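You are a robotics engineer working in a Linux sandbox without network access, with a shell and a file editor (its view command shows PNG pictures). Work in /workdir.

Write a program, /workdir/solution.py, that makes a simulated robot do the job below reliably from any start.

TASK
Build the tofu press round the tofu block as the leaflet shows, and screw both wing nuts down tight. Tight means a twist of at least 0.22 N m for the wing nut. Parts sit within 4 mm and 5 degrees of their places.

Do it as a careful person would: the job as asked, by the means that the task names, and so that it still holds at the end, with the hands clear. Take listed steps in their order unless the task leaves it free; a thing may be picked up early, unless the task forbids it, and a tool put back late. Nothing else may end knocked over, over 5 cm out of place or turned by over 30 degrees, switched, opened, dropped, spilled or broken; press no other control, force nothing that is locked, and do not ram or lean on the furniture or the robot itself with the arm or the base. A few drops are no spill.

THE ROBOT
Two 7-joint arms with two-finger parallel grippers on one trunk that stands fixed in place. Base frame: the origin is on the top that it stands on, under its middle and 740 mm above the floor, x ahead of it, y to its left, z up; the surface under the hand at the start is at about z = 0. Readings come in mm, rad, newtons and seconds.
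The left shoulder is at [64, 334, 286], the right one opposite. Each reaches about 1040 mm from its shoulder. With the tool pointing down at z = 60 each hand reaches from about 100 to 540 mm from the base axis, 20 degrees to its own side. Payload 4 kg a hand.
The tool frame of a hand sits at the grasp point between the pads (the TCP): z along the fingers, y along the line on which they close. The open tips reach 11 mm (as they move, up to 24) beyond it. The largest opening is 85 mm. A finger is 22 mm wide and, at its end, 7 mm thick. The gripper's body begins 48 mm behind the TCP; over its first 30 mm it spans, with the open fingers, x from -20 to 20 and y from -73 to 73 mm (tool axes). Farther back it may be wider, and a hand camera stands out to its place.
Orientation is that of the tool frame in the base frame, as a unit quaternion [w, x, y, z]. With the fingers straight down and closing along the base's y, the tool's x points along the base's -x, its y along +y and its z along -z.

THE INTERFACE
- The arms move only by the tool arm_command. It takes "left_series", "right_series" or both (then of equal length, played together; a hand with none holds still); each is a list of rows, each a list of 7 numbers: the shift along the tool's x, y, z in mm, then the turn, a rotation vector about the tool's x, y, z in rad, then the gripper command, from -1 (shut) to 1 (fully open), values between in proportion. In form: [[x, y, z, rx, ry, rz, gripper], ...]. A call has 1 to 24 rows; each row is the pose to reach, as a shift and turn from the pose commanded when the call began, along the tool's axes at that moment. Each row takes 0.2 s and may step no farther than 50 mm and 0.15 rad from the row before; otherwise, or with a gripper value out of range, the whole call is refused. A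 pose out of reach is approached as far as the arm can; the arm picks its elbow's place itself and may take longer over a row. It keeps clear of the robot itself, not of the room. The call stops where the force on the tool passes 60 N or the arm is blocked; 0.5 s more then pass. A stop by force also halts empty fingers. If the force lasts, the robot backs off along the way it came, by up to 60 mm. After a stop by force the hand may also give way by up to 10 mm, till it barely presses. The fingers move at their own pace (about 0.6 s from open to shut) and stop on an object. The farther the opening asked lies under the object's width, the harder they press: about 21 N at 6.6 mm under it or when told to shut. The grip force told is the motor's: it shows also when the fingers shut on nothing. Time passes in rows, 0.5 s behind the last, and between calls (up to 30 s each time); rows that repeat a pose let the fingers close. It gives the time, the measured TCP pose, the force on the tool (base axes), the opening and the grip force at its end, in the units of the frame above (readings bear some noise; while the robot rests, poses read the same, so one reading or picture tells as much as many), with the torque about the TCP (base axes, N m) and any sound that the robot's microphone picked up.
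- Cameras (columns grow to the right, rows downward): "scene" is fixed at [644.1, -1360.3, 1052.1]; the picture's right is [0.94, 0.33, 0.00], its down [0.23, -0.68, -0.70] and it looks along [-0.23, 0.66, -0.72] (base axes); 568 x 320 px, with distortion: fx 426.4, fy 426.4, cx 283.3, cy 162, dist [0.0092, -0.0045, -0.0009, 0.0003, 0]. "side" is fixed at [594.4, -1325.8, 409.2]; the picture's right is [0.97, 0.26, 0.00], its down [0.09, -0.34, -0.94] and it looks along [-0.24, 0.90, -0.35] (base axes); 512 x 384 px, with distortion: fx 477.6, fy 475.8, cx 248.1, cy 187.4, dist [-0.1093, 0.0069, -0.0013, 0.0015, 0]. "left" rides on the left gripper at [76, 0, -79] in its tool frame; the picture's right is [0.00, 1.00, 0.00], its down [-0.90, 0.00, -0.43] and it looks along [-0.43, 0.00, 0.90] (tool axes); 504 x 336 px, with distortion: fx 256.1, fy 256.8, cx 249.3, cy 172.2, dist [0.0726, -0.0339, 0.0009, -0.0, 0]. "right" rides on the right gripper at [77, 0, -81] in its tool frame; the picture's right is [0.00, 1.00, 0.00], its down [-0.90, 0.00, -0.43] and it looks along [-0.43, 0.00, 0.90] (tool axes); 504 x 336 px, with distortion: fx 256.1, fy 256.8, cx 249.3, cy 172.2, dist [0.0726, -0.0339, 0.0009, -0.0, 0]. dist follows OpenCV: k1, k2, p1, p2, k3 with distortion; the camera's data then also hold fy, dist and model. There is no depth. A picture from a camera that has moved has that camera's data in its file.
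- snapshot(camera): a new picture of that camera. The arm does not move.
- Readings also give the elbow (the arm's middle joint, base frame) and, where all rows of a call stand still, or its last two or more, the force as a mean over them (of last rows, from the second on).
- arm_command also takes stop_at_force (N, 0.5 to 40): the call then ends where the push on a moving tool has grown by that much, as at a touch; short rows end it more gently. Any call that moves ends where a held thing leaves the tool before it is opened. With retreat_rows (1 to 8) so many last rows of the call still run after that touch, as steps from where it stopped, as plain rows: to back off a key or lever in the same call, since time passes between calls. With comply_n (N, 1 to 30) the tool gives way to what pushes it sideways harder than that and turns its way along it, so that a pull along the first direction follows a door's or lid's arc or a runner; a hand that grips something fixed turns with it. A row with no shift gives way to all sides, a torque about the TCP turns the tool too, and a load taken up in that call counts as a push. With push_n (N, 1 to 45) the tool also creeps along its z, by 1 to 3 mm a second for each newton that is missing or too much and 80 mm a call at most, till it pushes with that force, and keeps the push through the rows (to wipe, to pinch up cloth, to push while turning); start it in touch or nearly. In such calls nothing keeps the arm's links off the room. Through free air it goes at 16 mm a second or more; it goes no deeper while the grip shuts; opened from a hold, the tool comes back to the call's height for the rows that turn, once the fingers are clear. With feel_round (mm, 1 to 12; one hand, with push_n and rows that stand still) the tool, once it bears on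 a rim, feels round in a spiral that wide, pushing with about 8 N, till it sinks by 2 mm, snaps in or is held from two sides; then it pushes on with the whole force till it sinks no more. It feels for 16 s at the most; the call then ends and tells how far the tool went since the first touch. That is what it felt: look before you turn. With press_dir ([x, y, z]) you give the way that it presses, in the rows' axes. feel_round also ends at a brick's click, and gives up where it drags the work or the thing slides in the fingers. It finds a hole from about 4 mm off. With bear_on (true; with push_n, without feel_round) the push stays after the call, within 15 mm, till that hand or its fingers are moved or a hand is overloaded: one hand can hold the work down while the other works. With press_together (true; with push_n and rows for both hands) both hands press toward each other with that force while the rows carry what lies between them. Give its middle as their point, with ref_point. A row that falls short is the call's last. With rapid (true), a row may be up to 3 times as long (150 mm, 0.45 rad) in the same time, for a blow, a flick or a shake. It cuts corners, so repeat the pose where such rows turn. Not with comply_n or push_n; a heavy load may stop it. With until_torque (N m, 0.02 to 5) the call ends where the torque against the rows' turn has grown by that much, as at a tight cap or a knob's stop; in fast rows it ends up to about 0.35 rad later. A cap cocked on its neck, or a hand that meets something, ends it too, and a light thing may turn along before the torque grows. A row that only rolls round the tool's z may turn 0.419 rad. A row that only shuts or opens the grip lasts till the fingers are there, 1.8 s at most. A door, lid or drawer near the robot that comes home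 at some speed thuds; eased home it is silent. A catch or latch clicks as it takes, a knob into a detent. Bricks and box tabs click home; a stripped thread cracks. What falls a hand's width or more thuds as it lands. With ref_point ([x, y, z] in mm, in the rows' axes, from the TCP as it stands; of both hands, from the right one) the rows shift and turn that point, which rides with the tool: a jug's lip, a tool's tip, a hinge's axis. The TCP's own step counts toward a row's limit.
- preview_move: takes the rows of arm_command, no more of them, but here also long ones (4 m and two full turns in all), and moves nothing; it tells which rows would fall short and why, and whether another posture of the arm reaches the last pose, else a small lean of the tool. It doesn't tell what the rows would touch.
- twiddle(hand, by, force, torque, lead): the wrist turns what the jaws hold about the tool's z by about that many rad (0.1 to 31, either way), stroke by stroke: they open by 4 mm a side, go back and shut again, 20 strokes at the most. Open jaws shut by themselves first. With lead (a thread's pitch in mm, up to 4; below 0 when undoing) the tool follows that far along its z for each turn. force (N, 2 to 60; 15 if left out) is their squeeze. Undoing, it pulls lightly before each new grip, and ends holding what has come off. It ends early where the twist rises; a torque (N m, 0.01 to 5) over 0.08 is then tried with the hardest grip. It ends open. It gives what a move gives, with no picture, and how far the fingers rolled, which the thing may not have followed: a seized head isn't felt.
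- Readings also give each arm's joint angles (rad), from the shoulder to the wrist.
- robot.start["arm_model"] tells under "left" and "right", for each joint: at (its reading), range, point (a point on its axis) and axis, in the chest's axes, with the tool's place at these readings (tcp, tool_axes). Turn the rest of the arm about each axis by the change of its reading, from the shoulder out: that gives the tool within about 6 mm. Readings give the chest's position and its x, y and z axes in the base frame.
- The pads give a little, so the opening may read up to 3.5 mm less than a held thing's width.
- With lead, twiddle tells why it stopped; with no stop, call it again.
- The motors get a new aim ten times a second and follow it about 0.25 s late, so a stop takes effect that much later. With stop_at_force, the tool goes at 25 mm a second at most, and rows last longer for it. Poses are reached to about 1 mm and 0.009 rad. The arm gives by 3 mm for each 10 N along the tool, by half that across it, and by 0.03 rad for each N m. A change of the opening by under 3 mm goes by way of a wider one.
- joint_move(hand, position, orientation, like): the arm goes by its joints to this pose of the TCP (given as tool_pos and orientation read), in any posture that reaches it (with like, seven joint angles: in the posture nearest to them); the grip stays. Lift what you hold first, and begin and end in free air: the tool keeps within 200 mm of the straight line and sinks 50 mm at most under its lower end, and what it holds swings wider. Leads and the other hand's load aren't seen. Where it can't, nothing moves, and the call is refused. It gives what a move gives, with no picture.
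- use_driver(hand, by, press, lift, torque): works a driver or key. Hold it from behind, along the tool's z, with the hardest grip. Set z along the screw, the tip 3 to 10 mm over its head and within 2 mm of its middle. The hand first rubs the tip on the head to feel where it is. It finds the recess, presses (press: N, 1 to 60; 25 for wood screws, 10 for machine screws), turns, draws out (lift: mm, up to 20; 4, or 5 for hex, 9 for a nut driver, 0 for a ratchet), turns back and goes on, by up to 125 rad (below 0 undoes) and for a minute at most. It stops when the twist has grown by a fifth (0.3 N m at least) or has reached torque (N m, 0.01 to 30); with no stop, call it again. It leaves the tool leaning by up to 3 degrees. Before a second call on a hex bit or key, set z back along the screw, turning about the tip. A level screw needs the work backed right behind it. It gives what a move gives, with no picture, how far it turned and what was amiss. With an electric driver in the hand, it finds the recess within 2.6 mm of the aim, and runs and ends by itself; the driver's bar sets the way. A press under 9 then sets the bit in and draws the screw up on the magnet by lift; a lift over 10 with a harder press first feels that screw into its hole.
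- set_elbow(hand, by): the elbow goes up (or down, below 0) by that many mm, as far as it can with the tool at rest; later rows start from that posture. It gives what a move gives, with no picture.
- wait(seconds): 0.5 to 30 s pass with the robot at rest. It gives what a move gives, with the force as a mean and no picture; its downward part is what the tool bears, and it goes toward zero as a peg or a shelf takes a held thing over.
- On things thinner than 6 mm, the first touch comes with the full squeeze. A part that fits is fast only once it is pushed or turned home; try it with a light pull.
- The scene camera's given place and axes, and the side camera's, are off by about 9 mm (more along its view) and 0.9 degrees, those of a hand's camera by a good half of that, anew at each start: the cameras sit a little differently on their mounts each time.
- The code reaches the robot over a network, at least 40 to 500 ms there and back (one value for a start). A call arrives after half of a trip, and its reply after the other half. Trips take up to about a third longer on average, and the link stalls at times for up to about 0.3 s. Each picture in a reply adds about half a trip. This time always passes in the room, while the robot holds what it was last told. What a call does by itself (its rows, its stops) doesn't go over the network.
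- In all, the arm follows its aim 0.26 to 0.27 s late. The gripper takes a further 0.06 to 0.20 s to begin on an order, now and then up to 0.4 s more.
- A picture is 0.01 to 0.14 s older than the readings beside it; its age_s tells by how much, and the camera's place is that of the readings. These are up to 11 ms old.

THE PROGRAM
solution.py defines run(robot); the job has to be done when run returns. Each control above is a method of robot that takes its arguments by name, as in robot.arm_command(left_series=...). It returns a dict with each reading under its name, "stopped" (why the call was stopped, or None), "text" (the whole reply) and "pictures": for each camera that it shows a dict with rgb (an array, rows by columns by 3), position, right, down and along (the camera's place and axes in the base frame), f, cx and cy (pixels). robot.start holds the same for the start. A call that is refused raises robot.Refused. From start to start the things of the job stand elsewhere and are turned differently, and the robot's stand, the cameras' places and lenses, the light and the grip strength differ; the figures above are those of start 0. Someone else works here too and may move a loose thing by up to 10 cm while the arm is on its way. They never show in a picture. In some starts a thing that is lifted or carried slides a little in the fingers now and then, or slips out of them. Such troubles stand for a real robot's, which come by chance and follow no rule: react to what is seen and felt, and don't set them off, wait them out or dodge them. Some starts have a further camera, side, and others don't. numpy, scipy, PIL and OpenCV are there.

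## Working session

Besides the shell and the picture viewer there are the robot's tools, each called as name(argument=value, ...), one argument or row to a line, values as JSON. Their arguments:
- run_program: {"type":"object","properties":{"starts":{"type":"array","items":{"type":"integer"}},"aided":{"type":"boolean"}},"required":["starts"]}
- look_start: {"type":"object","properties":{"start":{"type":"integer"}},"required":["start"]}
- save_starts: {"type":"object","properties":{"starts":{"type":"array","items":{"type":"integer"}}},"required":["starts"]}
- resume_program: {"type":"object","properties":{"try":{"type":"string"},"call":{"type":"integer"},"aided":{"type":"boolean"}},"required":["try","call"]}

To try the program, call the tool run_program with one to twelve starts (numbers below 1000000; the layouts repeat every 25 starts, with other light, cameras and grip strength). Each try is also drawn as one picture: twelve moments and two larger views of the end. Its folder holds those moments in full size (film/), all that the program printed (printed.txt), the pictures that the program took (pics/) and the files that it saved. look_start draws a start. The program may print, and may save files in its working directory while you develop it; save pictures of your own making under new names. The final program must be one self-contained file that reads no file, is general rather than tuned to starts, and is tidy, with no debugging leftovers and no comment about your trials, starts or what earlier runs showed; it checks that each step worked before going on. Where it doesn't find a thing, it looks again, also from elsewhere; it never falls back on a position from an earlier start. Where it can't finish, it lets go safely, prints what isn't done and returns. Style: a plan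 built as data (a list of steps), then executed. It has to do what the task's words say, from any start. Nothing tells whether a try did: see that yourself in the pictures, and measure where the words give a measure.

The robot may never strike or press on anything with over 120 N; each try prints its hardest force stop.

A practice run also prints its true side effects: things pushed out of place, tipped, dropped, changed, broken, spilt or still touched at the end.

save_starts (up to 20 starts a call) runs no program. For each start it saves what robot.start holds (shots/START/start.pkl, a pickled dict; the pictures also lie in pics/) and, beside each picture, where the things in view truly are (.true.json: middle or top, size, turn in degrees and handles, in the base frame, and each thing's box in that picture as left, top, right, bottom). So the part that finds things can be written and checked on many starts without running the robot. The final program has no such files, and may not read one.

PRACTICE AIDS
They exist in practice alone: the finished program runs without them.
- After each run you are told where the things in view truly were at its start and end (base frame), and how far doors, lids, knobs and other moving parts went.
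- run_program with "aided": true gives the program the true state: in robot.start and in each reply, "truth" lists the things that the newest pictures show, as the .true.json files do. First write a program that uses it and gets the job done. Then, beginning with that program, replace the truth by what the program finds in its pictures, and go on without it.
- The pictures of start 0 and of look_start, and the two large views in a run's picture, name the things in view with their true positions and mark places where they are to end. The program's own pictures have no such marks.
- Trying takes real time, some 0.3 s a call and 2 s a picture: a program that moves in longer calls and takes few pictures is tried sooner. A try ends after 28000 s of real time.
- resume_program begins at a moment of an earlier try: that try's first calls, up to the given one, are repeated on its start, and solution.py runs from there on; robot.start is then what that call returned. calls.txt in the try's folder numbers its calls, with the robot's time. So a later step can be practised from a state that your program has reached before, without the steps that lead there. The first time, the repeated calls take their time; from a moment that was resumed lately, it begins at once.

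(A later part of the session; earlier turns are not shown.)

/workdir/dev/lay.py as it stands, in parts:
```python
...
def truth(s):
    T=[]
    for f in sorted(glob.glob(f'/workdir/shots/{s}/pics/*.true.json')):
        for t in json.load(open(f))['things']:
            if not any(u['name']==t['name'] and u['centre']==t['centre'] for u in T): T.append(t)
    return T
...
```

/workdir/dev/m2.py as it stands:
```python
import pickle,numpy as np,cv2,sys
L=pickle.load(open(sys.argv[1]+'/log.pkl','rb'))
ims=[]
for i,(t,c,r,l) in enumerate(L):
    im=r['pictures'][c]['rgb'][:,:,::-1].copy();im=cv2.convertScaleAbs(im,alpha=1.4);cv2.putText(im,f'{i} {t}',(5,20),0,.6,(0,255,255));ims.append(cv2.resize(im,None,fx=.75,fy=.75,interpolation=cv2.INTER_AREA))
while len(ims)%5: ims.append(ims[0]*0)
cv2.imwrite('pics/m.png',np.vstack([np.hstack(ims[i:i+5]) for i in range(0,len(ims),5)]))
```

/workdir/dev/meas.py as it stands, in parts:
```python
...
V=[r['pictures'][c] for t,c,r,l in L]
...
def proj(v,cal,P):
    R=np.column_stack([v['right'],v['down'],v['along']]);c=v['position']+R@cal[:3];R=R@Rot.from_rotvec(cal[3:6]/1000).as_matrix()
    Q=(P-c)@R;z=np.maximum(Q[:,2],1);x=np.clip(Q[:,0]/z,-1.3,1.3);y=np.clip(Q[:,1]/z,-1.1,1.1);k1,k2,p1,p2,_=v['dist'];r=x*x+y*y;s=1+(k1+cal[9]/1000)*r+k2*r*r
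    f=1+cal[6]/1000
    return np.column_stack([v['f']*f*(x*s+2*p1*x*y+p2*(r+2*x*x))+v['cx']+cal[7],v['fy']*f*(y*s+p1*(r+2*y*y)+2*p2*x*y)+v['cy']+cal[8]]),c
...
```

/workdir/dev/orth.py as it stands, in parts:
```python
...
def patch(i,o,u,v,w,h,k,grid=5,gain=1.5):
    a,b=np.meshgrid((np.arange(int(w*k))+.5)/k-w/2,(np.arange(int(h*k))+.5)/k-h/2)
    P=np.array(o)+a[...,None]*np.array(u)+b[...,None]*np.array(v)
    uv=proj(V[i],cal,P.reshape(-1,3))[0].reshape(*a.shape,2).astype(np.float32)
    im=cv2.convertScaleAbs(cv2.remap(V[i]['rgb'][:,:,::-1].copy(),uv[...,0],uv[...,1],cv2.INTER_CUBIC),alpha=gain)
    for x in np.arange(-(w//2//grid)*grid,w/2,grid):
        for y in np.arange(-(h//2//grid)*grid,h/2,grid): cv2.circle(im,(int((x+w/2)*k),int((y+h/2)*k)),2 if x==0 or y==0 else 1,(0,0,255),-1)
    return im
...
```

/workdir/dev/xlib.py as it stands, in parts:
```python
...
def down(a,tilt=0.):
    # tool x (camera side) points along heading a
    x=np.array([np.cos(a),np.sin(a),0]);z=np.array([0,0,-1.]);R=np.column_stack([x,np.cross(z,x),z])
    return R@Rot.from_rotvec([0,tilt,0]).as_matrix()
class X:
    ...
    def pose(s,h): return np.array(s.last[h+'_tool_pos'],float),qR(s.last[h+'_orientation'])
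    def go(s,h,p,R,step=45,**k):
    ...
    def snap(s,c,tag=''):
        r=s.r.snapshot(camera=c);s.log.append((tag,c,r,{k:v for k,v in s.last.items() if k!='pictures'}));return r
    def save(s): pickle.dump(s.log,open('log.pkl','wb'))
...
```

View /workdir/pics/z.png

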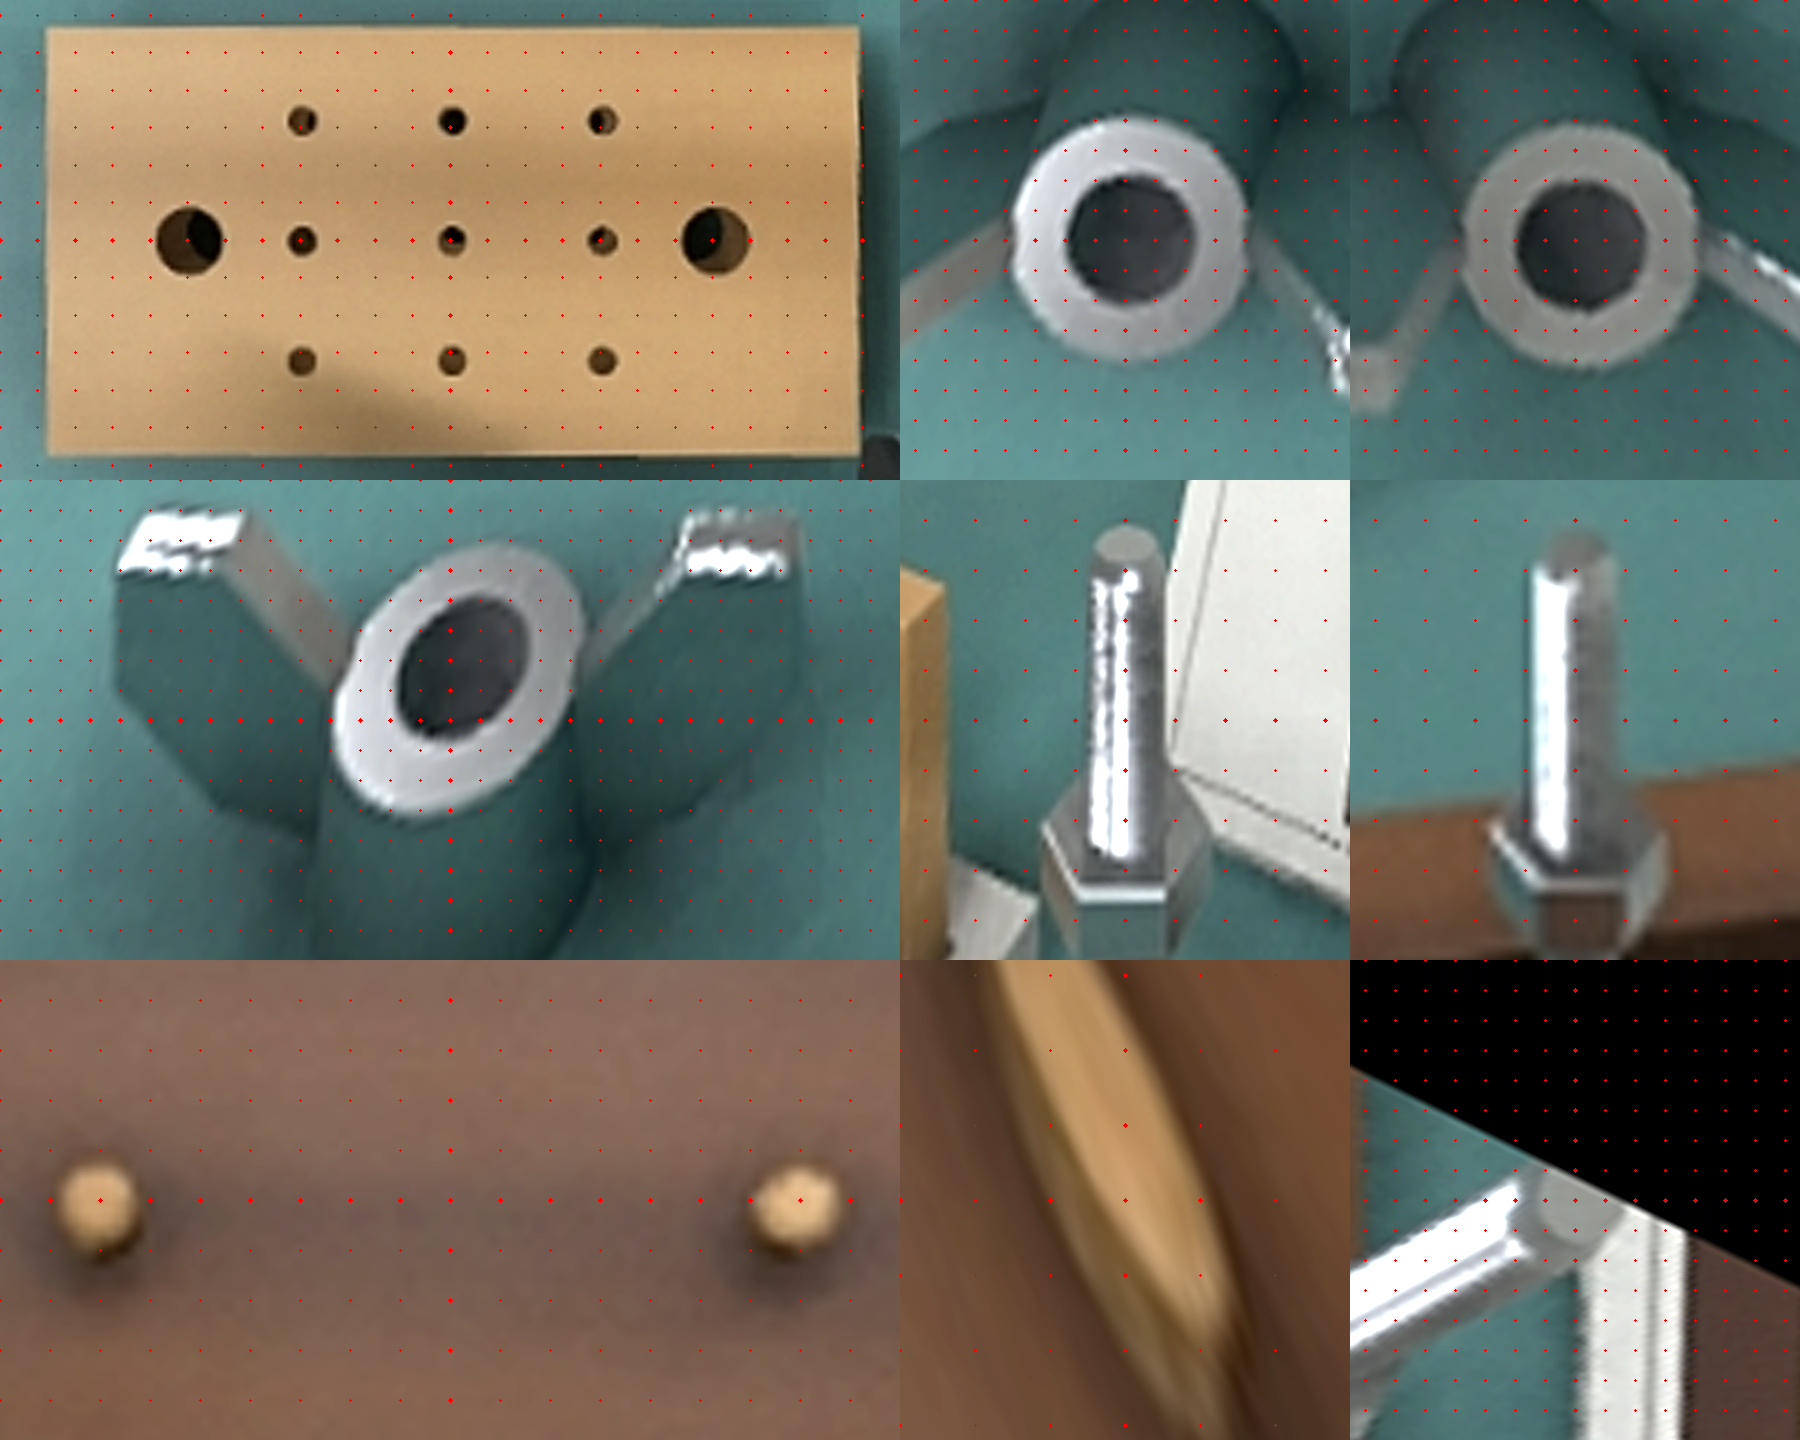

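```bash
cd /workdir
cat > dev/kin.py <<'E'
def turn(v): return cv2.Rodrigues(np.asarray(v,float))[0]
class Chain:
    def __init__(s,model,chest):
        s.at=np.array(model['at']);s.range=np.array(model['range']);s.point=np.array(model['point'])+chest;s.axis=np.array(model['axis']);s.axis/=np.linalg.norm(s.axis,axis=1)[:,None]
        s.tcp=np.array(model['tcp'])+chest;s.R=np.array(model['tool_axes']).T
        s.point,s.axis,s.tcp,s.R=s.fk(np.zeros(7));s.at=np.zeros(7)
    def fk(s,q):
        R=np.eye(3);t=np.zeros(3);P=[];A=[]
        for p,a,d in zip(s.point,s.axis,q-s.at):
            P.append(R@p+t);A.append(R@a);r=turn(a*d);t=t+R@(p-r@p);R=R@r
        return np.array(P),np.array(A),R@s.tcp+t,R@s.R
    def ik(s,p,R,sw=0):
        a=s.point[3,2]-s.point[1,2];b=s.point[5,2]-s.point[3,2];c=s.tcp[2]-s.point[5,2];sg=np.sign(s.axis[:,2])
        w=p-R[:,2]*c-[*s.point[0,:2],s.point[1,2]];h=np.arctan2(w[1],w[0]);d=np.linalg.norm(w)
        e=np.arccos(np.clip((d*d-a*a-b*b)/(2*a*b),-1,.99));u=np.arccos(w[2]/d)-np.arctan2(b*np.sin(e),a+b*np.cos(e))
        z=Rot.from_matrix((turn([0,0,h])@turn([0,u+e,0])).T@R@s.R.T).as_euler('ZYZ')
        q=np.array([h*sg[0],u,0,e,z[0]*sg[4],z[1],z[2]*sg[6]]);f=[0,1,3,4,5,6]
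        for i in range(8):
            P,A,t,r=s.fk(q);J=np.hstack([np.cross(A,t-P),A*300]).T[:,f]
            q[f]+=np.linalg.lstsq(J,np.r_[p-t,300*Rot.from_matrix(R@r.T).as_rotvec()],rcond=None)[0]
        return (q+np.pi)%(2*np.pi)-np.pi
E
(echo "import cv2"; cat dev/xlib.py dev/kin.py) > solution.py; cat >> solution.py <<'E'
def run(robot):
    np.set_printoptions(precision=3,suppress=True,linewidth=170)
    x=X(robot);C={h:Chain(robot.start['arm_model'][h],np.array(robot.start['chest position'])) for h in('left','right')};D=np.radians
    def jm(h,p,R):
        p=np.array(p,float);q=C[h].ik(p,R);print('q',q);x.jm(h,p,R,like=[float(v) for v in q])
        print('   fk-meas',C[h].fk(np.array(x.last[h+'_joint angles']))[2]-x.last[h+'_tool_pos'])
    def servo(h,p,R,n=5):
        for i in range(n):
            p0,R0=x.pose(h);d=R0.T@(np.array(p)-p0);w=Rot.from_matrix(R0.T@R).as_rotvec()
            print('   e',d,w*1000)
            x.last=robot.arm_command(**{h+'_series':[[*map(float,d),*map(float,w),x.g[h]]]})
    jm('left',[450,330,300],down(D(90)))
    jm('right',[400,-300,300],down(D(0)))
    for p,a,t in [([370,-100,200],-90,0),([300,-500,150],0,.3),([330,150,100],90,0)]:
        jm('right',[p[0],p[1],260],down(D(a),t));x.go('right',p,down(D(a),t));servo('right',p,down(D(a),t))
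        for i in range(6):
            x.last=robot.arm_command(right_series=[[0,0,4,0,0,0,1]]);print('     down',down(D(a),t).T@(x.pose('right')[0]-p),x.last['right_contact_force'])
        x.go('right',[p[0],p[1],260],down(D(a),t))
    # left camera looks horizontally along -y at the right hand
    R=down(D(90),0.445-1.35);pc=np.array([330,330,230.])
    jm('left',[330,300,300],down(D(90),-.4))
    jm('right',[330,60,260],down(0))
    jm('left',pc-R@[76,0,-79],R)
    for a,g in [(0,-.72),(90,-.72),(90,1),(90,.2),(-90,-.72),(-90,-1)]:
        x.g['right']=g;jm('right',[330,90,170],down(D(a)));x.go('right',[330,90,160],down(D(a)));servo('right',[330,90,160],down(D(a)),2);x.snap('left',str(g));x.snap('right',str(g));print(x.last['right_opening'])
    x.snap('scene');x.snap('side')
    x.save()
E
```

```text
(no output)
```

run_program(
  starts=[2],
)

```text
start 2: the program ran to its end; ended at 134 s after 85 calls; force stops 0; side effects: none; picture: runs/006_start2/film.png
truly, at the start (base frame, mm): drain board middle [280.0, 259.0, 8.0], turned -161.0 degrees; tofu block middle [350.0, -562.0, 22.0], turned -19.0 degrees; long side board middle [366.0, -351.0, 43.0], turned -4.0 degrees; long side board middle [413.0, -355.0, 43.0], turned -4.0 degrees; short end board middle [270.0, -344.0, 40.0], turned -4.0 degrees; short end board middle [318.0, -348.0, 40.0], turned -4.0 degrees; pressing lid middle [186.0, -337.0, 20.0], turned -94.0 degrees; cross bar middle [339.0, 115.0, 8.0], turned 10.0 degrees; wing nut middle [196.0, -151.0, 11.0], turned -129.0 degrees; wing nut middle [217.0, 4.0, 11.0], turned -166.0 degrees; tofu press leaflet middle [580.0, -64.0, 133.0], turned -92.0 degrees; oblong saucer middle [350.0, -562.0, 5.0],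 turned -16.0 degrees; press base middle [370.0, -100.0, 71.0], turned -90.0 degrees; board stand middle [342.0, -349.0, 8.0], turned -94.0 degrees
truly, at the end (base frame, mm): drain board middle [280.0, 259.0, 8.0], turned -161.0 degrees; tofu block middle [350.0, -562.0, 22.0], turned -19.0 degrees; long side board middle [366.0, -351.0, 43.0], turned -4.0 degrees; long side board middle [413.0, -355.0, 43.0], turned -4.0 degrees; short end board middle [270.0, -344.0, 40.0], turned -4.0 degrees; short end board middle [318.0, -348.0, 40.0], turned -4.0 degrees; pressing lid middle [186.0, -337.0, 20.0], turned -94.0 degrees; cross bar middle [339.0, 115.0, 8.0], turned 10.0 degrees; wing nut middle [196.0, -151.0, 11.0], turned -129.0 degrees; wing nut middle [217.0, 4.0, 11.0], turned -166.0 degrees; press base middle [370.0, -100.0, 71.0], turned -90.0 degrees; tofu press leaflet middle [580.0, -64.0, 133.0], turned -92.0 degrees
, 1.536, -0.003, 1.033, -0.995] 93.0
   fk-meas [ 0.195 -0.79  -0.584]
go right [330  90 160] err [-0.3 -0.4 -0.4] [-0.004 -0.004  0.   ] None [1.002, 0.588, 0.002, 1.541, 0.005, 1.014, -1.004] []
   e [ 0.302 -0.398 -0.4  ] [ 4. -4.  0.]
   e [-0.601  0.4   -0.196] [0. 6. 0.]
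11.5
q [0.997 0.574 0.    1.53  0.    1.037 0.574]
jm right [330.  90. 170.] err [-0.5 -0.1  0.2] [-0.    -0.003  0.   ] None [0.969, 0.574, -0.049, 1.531, 0.033, 1.035, 0.545] 102.2
   fk-meas [-0.262  0.671  0.102]
go right [330  90 160] err [ 0.7 -0.9 -0.6] [0.001 0.004 0.   ] None [0.958, 0.59, -0.052, 1.545, 0.03, 1.009, 0.552] []
   e [ 0.901 -0.703 -0.596] [-4.243 -1.414  0.   ]
   e [-0.4    0.1    0.001] [1.414 1.414 0.   ]
11.5
q [0.997 0.574 0.    1.53  0.    1.037 0.574]
jm right [330.  90. 170.] err [-0.3 -0.2  0.1] [-0.001 -0.001  0.   ] None [0.967, 0.576, -0.051, 1.529, 0.035, 1.038, 0.543] 106.5
   fk-meas [-0.086  0.265 -0.225]
go right [330  90 160] err [0.5 0.4 0. ] [ 0.003  0.003 -0.003] None [0.958, 0.59, -0.054, 1.541, 0.03, 1.012, 0.55] []
   e [-0.401 -0.499  0.   ] [-2.829 -2.829 -2.829]
   e [0.401 0.199 0.199] [ 2.827  2.827 -1.413]
85.2
q [0.997 0.574 0.    1.53  0.    1.037 0.574]
jm right [330.  90. 170.] err [ 0.7 -0.4  0. ] [ 0.003 -0.     0.006] None [0.976, 0.574, -0.03, 1.529, 0.016, 1.037, 0.567] 111.2
   fk-meas [-0.271  0.677  0.584]
go right [330  90 160] err [-1.8  0.2 -0.4] [ 0.001 -0.001 -0.003] None [0.981, 0.586, -0.028, 1.548, 0.017, 1.007, 0.553] []
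   e [-0.194  1.801 -0.398] [ 1.414 -1.414 -2.829]
   e [ 0.2 -0.4  0.2] [-4.243  7.072 -2.829]
51.0
q [ 0.997  0.574  0.     1.529  0.     1.038 -2.568]
jm right [330.  90. 170.] err [-0.2  0.   0.2] [ 0.004 -0.001  0.003] None [1.016, 0.571, 0.028, 1.534, -0.019, 1.033, -2.55] 124.8
   fk-meas [-0.727  0.68   0.114]
go right [330  90 160] err [-0.5 -0.6  0.1] [-0.003  0.003 -0.007] None [1.018, 0.586, 0.031, 1.541, -0.021, 1.019, -2.557] []
   e [-0.604 -0.496  0.097] [ 2.827 -2.827 -7.067]
   e [ 0.504  0.304 -0.896] [ 2.829 -5.658  2.829]
12.5
q [ 0.997  0.574  0.     1.529  0.     1.038 -2.568]
jm right [330.  90. 170.] err [-0.2  0.1  0. ] [ 0.004 -0.001  0.003] None [1.016, 0.571, 0.031, 1.534, -0.019, 1.033, -2.548] 129.6
   fk-meas [ 0.509 -0.175  0.308]
go right [330  90 160] err [-0.8 -0.4  0.4] [-0.003  0.003  0.001] None [1.018, 0.586, 0.031, 1.541, -0.021, 1.019, -2.548] []
   e [-0.4   -0.802  0.397] [ 2.827 -2.827  1.413]
   e [ 0.596 -0.306  0.701] [ 2.827 -2.827 -7.067]
0.0
```

```bash
cd /workdir; head -58 runs/006_start2/printed.txt | cut -c1-160; cat > dev/walls.py <<'E'
import sys;sys.path.insert(0,'dev')
from lay import *
exec(open('dev/meas.py').read().split('def seg')[0])
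out=[]
for s in [0,2,8,15,1,13,21,10]:
    d=pickle.load(open(f'shots/{s}/start.pkl','rb'))
    X,Y=np.meshgrid(np.arange(-500,1500,5),np.arange(1100,-1300,-5));P=np.column_stack([X.ravel(),Y.ravel(),0*X.ravel()])
    best=np.zeros((*X.shape,3),np.uint8);bs=np.full(X.shape,-9.)
    for v in d['pictures'].values():
        uv=proj(v,np.zeros(10),P)[0].reshape(*X.shape,2).astype(np.float32);im=cv2.remap(v['rgb'],uv[...,0],uv[...,1],1).astype(float)
        sc=np.where(im.sum(2)>0,np.log((im[...,1]+8)/(im[...,0]+8)),-9);m=sc>bs;best[m]=im[m][:,::-1];bs[m]=sc[m]
    for p in[(60,330),(60,-330),(0,0),d['left_tool_pos'],d['right_tool_pos']]: cv2.circle(best,(int((p[0]+500)/5),int((1100-p[1])/5)),9,(0,0,255))
    out.append(best)
    print(s,[(t['name'],t['centre'][:2],t['yaw']) for t in truth(s) if s==15 or t['name']=='press base'])
cv2.imwrite('pics/z.png',np.vstack([np.hstack(out[:4]),np.hstack(out[4:])]))
E
python3 dev/walls.py; python3 dev/m2.py runs/006_start2
```

```text
q [-0.003  0.211  0.     1.643  0.     1.287 -1.567]
jm left [450. 330. 300.] err [ 0.3 -0.2  0.1] [ 0.001 -0.001  0.003] None [0.03, 0.209, 0.038, 1.644, -0.005, 1.286, -1.562] 12.1
   fk-meas [0.165 0.067 0.376]
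q [ 0.084  0.099  0.     1.779  0.     1.263 -0.084]
jm right [ 400. -300.  300.] err [-0.3 -0.2 -0.3] [ 0.     0.    -0.006] None [0.014, 0.101, -0.079, 1.778, 0.009, 1.262, -0.099] 19.7
   fk-meas [0.331 0.295 0.21 ]
q [ 0.635  0.235  0.     1.747  0.     1.16  -2.206]
jm right [ 370. -100.  260.] err [0.  0.6 0.2] [-0.001  0.004  0.003] None [0.621, 0.237, -0.017, 1.742, 0.003, 1.166, -2.206] 26.7
   fk-meas [-0.159 -0.392  0.541]
go right [ 370 -100  200] err [ 0.4 -2.1 -0.7] [-0.003 -0.006 -0.   ] None [0.623, 0.304, -0.012, 1.871, 0.01, 0.963, -2.213] []
   e [-2.098  0.396 -0.708] [-5.658 -2.829 -0.   ]
   e [-0.497 -0.601  0.601] [ 1.414  4.243 -0.   ]
   e [-0.1    0.7    0.101] [ 1.414  4.243 -0.   ]
   e [ 0.7   -0.601 -0.196] [-4.243 -1.414 -0.   ]
   e [ 0.799 -0.402  0.001] [ 7.072 -4.243 -2.829]
     down [-0.2 -0.2  4.4] [-1.1, 0.5, -0.4]
     down [-1.  -1.   8.4] [0.1, -0.1, 0.4]
     down [-1.2 -1.  11.7] [0.2, 0.1, -0.1]
     down [-0.6 -2.  16.2] [0.8, 0.2, 0.0]
     down [-0.9 -2.3 20.5] [-0.4, 0.7, -0.4]
     down [ 0.1 -1.5 23.7] [0.2, 0.6, -0.6]
go right [ 370 -100  260] err [-2.4 -2.4 -0.1] [ 0.001 -0.001 -0.001] None [0.628, 0.227, -0.007, 1.759, 0.002, 1.154, -2.208] []
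q [-0.859 -0.123  0.     2.184 -0.289  0.902  1.018]
jm right [ 300. -500.  260.] err [ 0.3  0.4 -0.3] [ 0.003 -0.003 -0.004] None [-0.826, -0.126, 0.031, 2.187, -0.288, 0.897, 1.014] 49.0
   fk-meas [ 0.13  -0.755  0.599]
go right [ 300 -500  150] err [ 1.8 -0.1 -0.6] [-0.002  0.005  0.002] None [-0.813, 0.113, 0.035, 2.421, -0.518, 0.463, 1.3] []
   e [-1.547 -0.102 -1.098] [1.679 4.891 2.277]
   e [0.248 0.404 1.227] [-3.655 -1.042 -2.574]
   e [ 0.375  0.201 -0.198] [3.955 2.912 0.598]
   e [ 1.079 -0.894 -0.085] [-0.896 -1.042  5.931]
   e [ 0.287 -0.001  0.089] [ 0.598 -1.042 -3.954]
     down [-0.006 -0.3    4.08 ] [0.1, 0.5, 0.0]
     down [ 0.076 -0.1    7.874] [-0.5, -0.5, -0.8]
     down [-0.137  1.1   12.623] [-0.3, 0.3, 0.0]
     down [-0.259  0.3   15.726] [0.5, -0.4, 0.4]
     down [-1.038  0.1   20.614] [0.1, -0.2, -0.8]
     down [-0.419  0.7   24.364] [-0.1, 0.3, 0.1]
go right [ 300 -500  260] err [ 1.3  0.7 -1.8] [ 0.001  0.003 -0.006] None [-0.742, -0.124, 0.094, 2.19, -0.269, 0.888, 0.981] []
q [1.056 0.613 0.    1.152 0.    1.377 0.515]
jm right [330. 150. 260.] err [-0.5  0.  -0.5] [ 0.004  0.001 -0.003] None [1.028, 0.613, -0.051, 1.155, 0.026, 1.372, 0.494] 67.0
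   fk-meas [0.079 0.111 0.116]
go right [330 150 100] err [ 0.4 -2.9  0.3] [-0.001  0.004  0.006] None [1.035, 0.766, -0.03, 1.412, 0.023, 0.967, 0.506] []
   e [ 2.903 -0.382  0.298] [-4.243  1.414  5.658]
   e [-1.593  0.802  0.615] [ 4.243  7.072 -2.829]
   e [-0.098  0.301 -0.2  ] [ 2.829 -5.658 -2.829]
   e [ 0.503 -0.598 -0.298] [-4.243  1.414  5.658]
   e [-0.898  0.103 -0.304] [ 1.414 -4.243 -2.829]
     down [ 0.1 -0.   4.4] [0.4, 0.6, 0.4]
     down [0.3 0.2 7.5] [0.4, 0.5, -0.4]
     down [ 0.7  0.1 11.2] [0.3, 0.7, -1.2]
     down [-1.1  0.4 15.1] [-0.2, 0.2, 0.5]
     down [-1.3  0.5 19.3] [0.2, 0.0, -0.5]
     down [-0.5  0.7 23.7] [-0.7, -0.6, 0.5]
go right [330 150 260] err [1.3 0.5 0.3] [0.001 0.001 0.006] None [1.025, 0.618, -0.056, 1.145, 0.031, 1.379, 0.501] []
q [-0.328 -0.012  0.     1.981 -0.39   1.327 -1.118]
jm left [330. 300. 300.] err [0.  0.1 0.1] [-0.003  0.001 -0.003] None [-0.195, -0.016, 0.134, 1.984, -0.389, 1.328, -1.115] 83.2
   fk-meas [-0.045  0.18   0.221]
q [ 0.963  0.431  0.     1.459  0.     1.251 -0.963]
0 [('press base', [368.0, -269.0], -45.0)]
2 [('press base', [370.0, -100.0], -90.0)]
8 [('press base', [368.0, -127.0], -45.0)]
15 [('drain board', [695.0, 160.0], -38.0), ('tofu block', [204.0, 79.0], -90.0), ('long side board', [408.0, -38.0], -82.0), ('long side board', [415.0, -85.0], -82.0), ('short end board', [396.0, 57.0], -82.0), ('short end board', [402.0, 10.0], -82.0), ('pressing lid', [534.0, 216.0], -41.0), ('cross bar', [838.0, 15.0], -72.0), ('wing nut', [841.0, 189.0], 166.0), ('wing nut', [598.0, 97.0], -124.0), ('board stand', [405.0, -14.0], -172.0), ('tofu press leaflet', [682.0, -254.0], 178.0), ('oblong saucer', [204.0, 79.0], -87.0), ('press base', [650.0, -20.0], -180.0)]
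1 [('press base', [403.0, -233.0], -45.0)]
13 [('press base', [370.0, 0.0], -90.0)]
21 [('press base', [368.0, -127.0], -45.0)]
10 [('press base', [403.0, -233.0], -45.0)]Traceback (most recent call last):
  File "/workdir/dev/m2.py", line 7, in <module>
    cv2.imwrite('pics/m.png',np.vstack([np.hstack(ims[i:i+5]) for i in range(0,len(ims),5)]))
                                        ~~~~~~~~~^^^^^^^^^^^^
    return _nx.concatenate(arrs, 1, dtype=dtype, casting=casting)
           ~~~~~~~~~~~~~~~^^^^^^^^^^^^^^^^^^^^^^^^^^^^^^^^^^^^^^^
ValueError: all the input array dimensions except for the concatenation axis must match exactly, but along dimension 0, the array at index 0 has size 252 and the array at index 2 has size 240
```

View /workdir/pics/z.png

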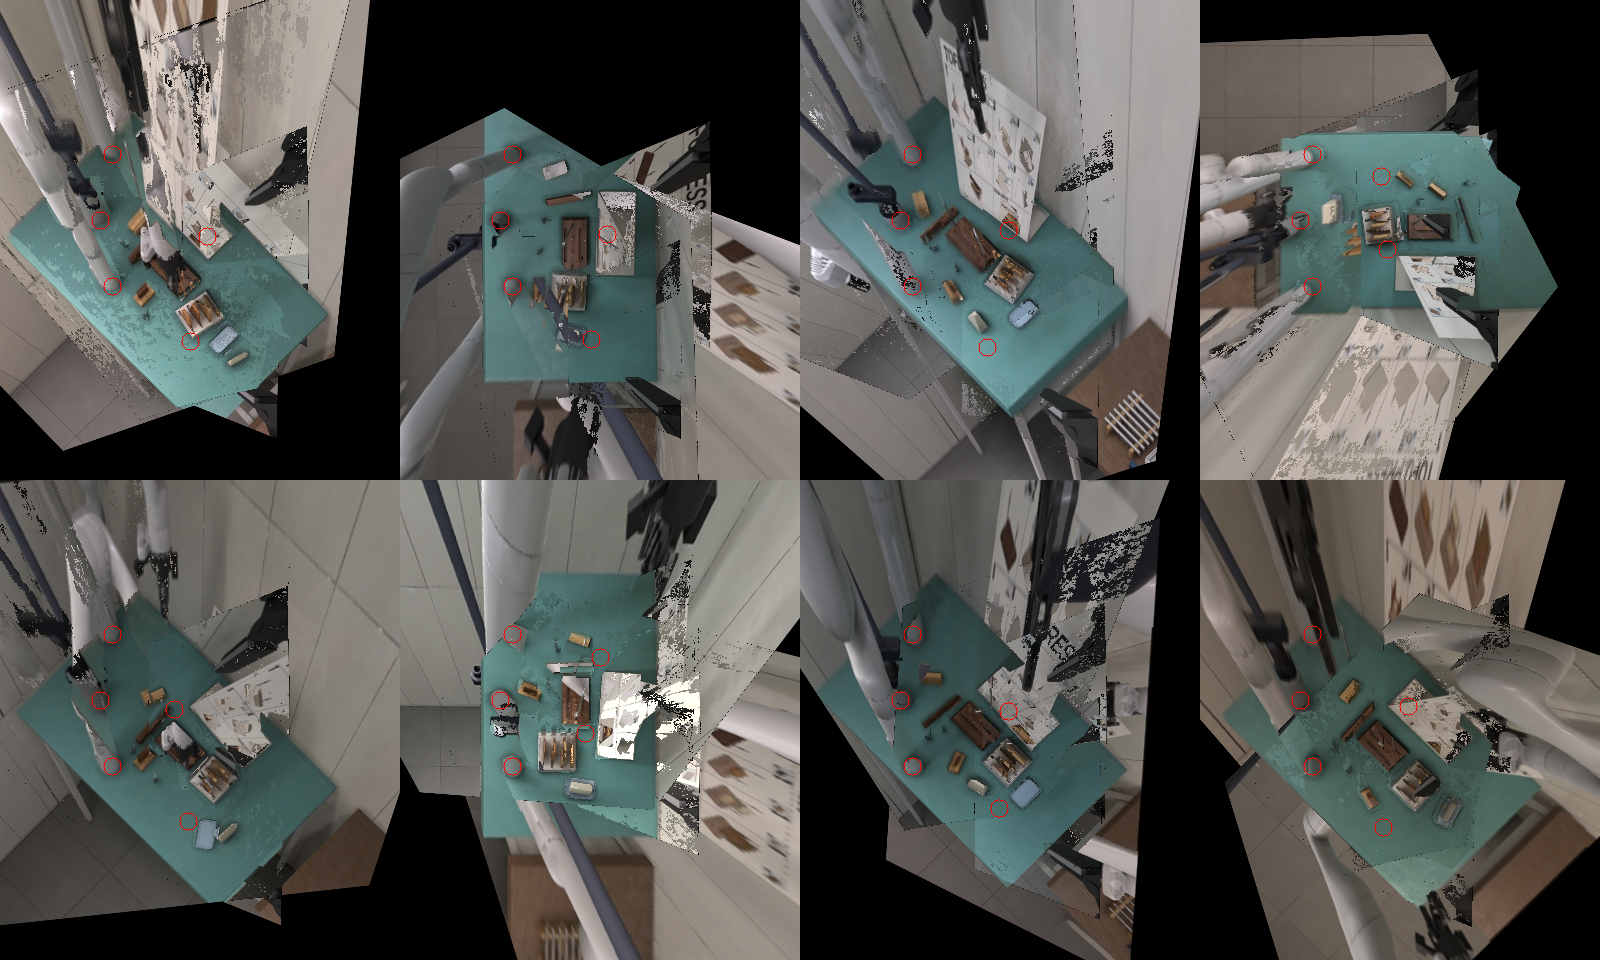

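View /workdir/pics/m.png

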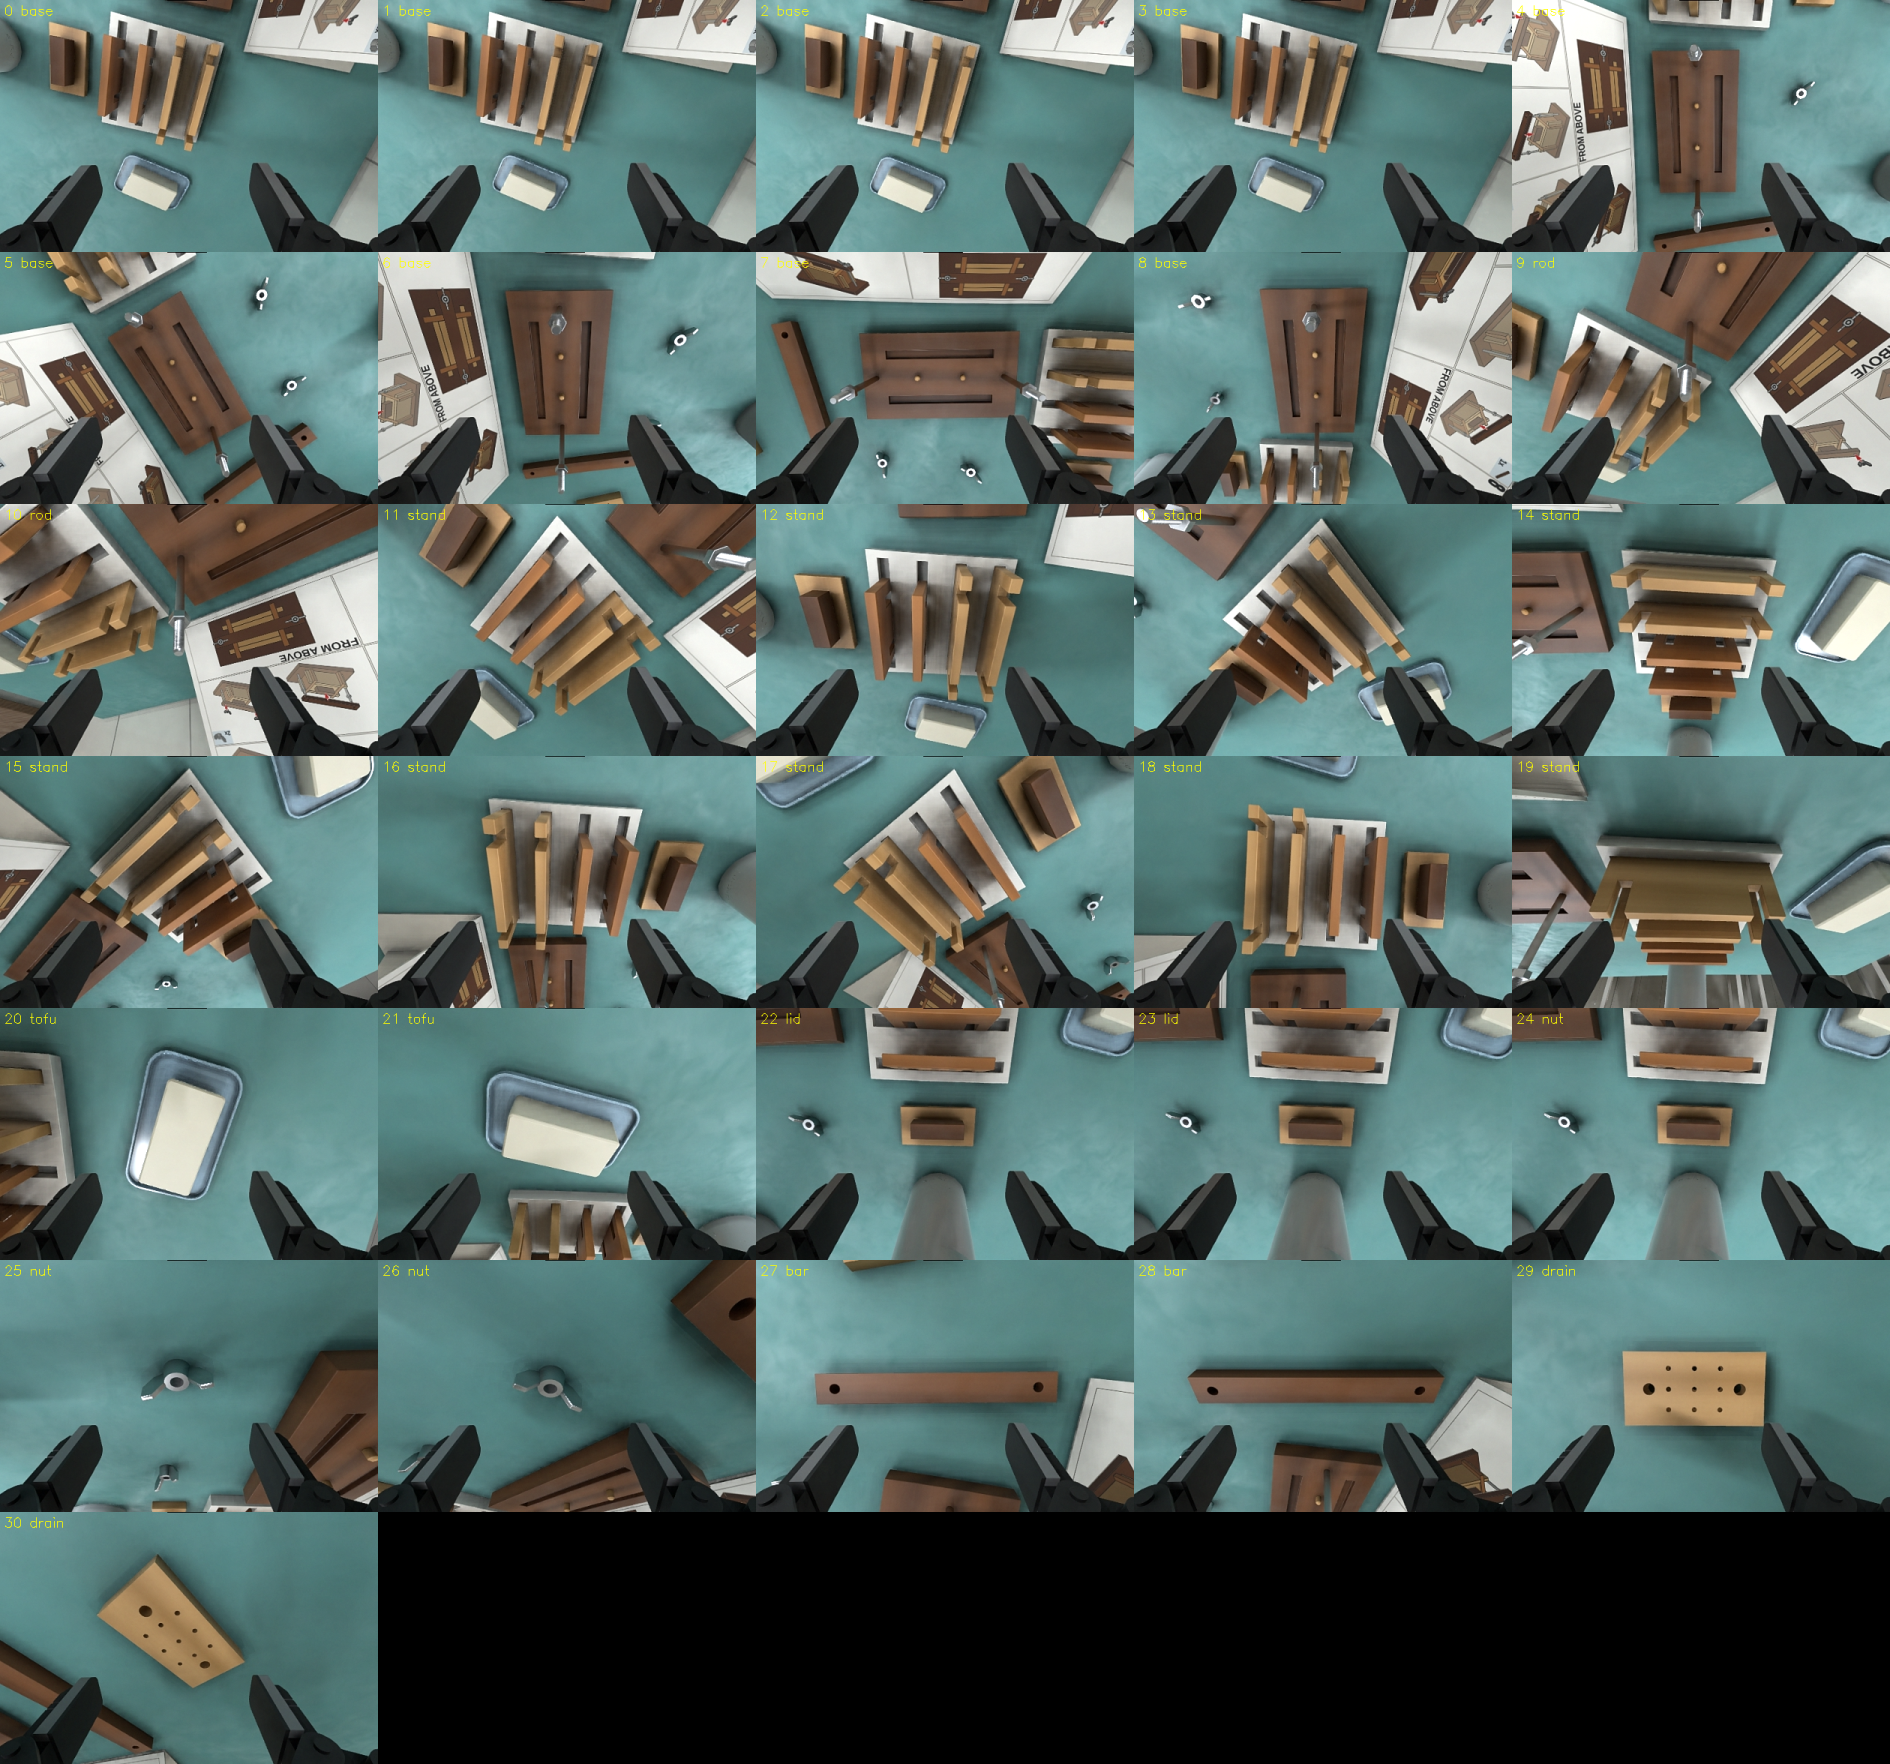

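```bash
cd /workdir; cat > dev/grip.py <<'E'
src=open('dev/orth.py').read().split('r1=')[0]
exec(src);cal=np.zeros(10)
L=pickle.load(open('runs/006_start2/log.pkl','rb'));V=[r['pictures'][c] for t,c,r,l in L]
o=[]
for i in(0,2,4):
    p=np.array(L[i][3]['right_tool_pos']);o.append(patch(i,p+[0,0,80],[1,0,0],Z,260,260,2.3,20,1.8))
o2=[cv2.resize(cv2.convertScaleAbs(V[i]['rgb'][:,:,::-1].copy(),alpha=1.5),(598,400)) for i in(3,7,11)]
cv2.imwrite('pics/z.png',np.vstack([np.hstack(o),np.hstack(o2)]))
E
python3 dev/grip.py
```

```text
(no output)
```

View /workdir/pics/z.png

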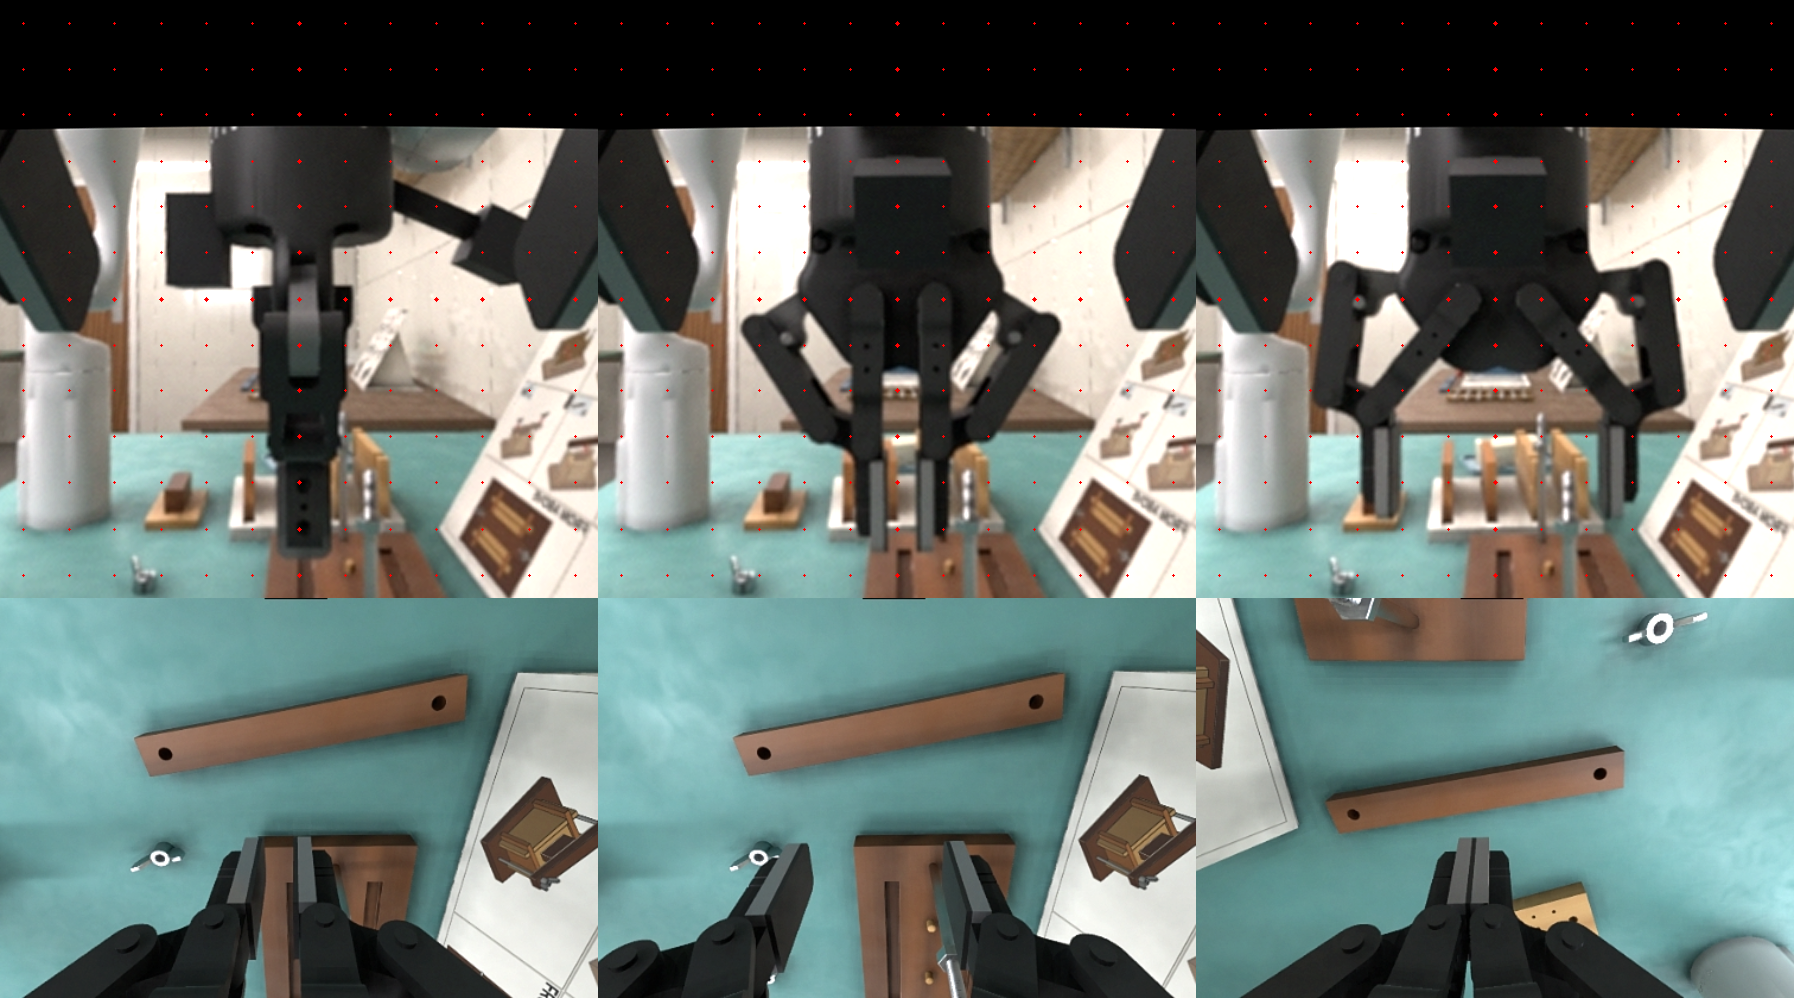

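```bash
cd /workdir
(echo "import cv2"; cat dev/xlib.py dev/kin.py) > solution.py; cat >> solution.py <<'E'
def run(robot):
    np.set_printoptions(precision=2,suppress=True,linewidth=170)
    x=X(robot);C={h:Chain(robot.start['arm_model'][h],np.array(robot.start['chest position'])) for h in('left','right')};D=np.radians
    def jm(h,p,R):
        p=np.array(p,float);q=C[h].ik(p,R);x.jm(h,p,R,like=[float(v) for v in q])
    jm('right',[400,-450,330],down(D(-90)))
    R=down(D(-90))
    def test(name,f,n=10):
        out=[]
        for i in range(n):
            x.last=f(i);p,r=x.pose('right');out.append(np.r_[p,Rot.from_matrix(r@R.T).as_rotvec()*1000])
        out=np.array(out);print(name);print((out-np.r_[out[0,:3],0,0,0]).T)
    z=[0,0,0,0,0,0,1]
    test('still',lambda i:robot.arm_command(right_series=[z]),6)
    test('tiny',lambda i:robot.arm_command(right_series=[[0.1,0,0,0,0,0,1]]),12)
    test('updown',lambda i:robot.arm_command(right_series=[[0,0,2*(-1)**i,0,0,0,1]]),24)
    test('push',lambda i:robot.arm_command(right_series=[z],push_n=3),6)
    print(x.last['text'][-400:])
    test('stopf',lambda i:robot.arm_command(right_series=[[0,0,-2*(-1)**i,0,0,0,1]],stop_at_force=3),12)
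    jm('right',[400,-450,330],down(D(-90)))
    jm('right',[250,-60,230],down(D(0)));x.snap('right')
    jm('right',[170,-130,300],down(D(-40),0));x.snap('right')
    jm('right',[330,-230,450],down(D(-45),-.7));x.snap('right')
    jm('right',[230,-130,600],down(D(-45),-1.3));x.snap('right')
    jm('right',[350,-250,650],down(D(-90),-1.3));x.snap('right')
    jm('right',[480,-400,650],down(D(-135),-1.3));x.snap('right')
    x.save()
E
```

```text
(no output)
```

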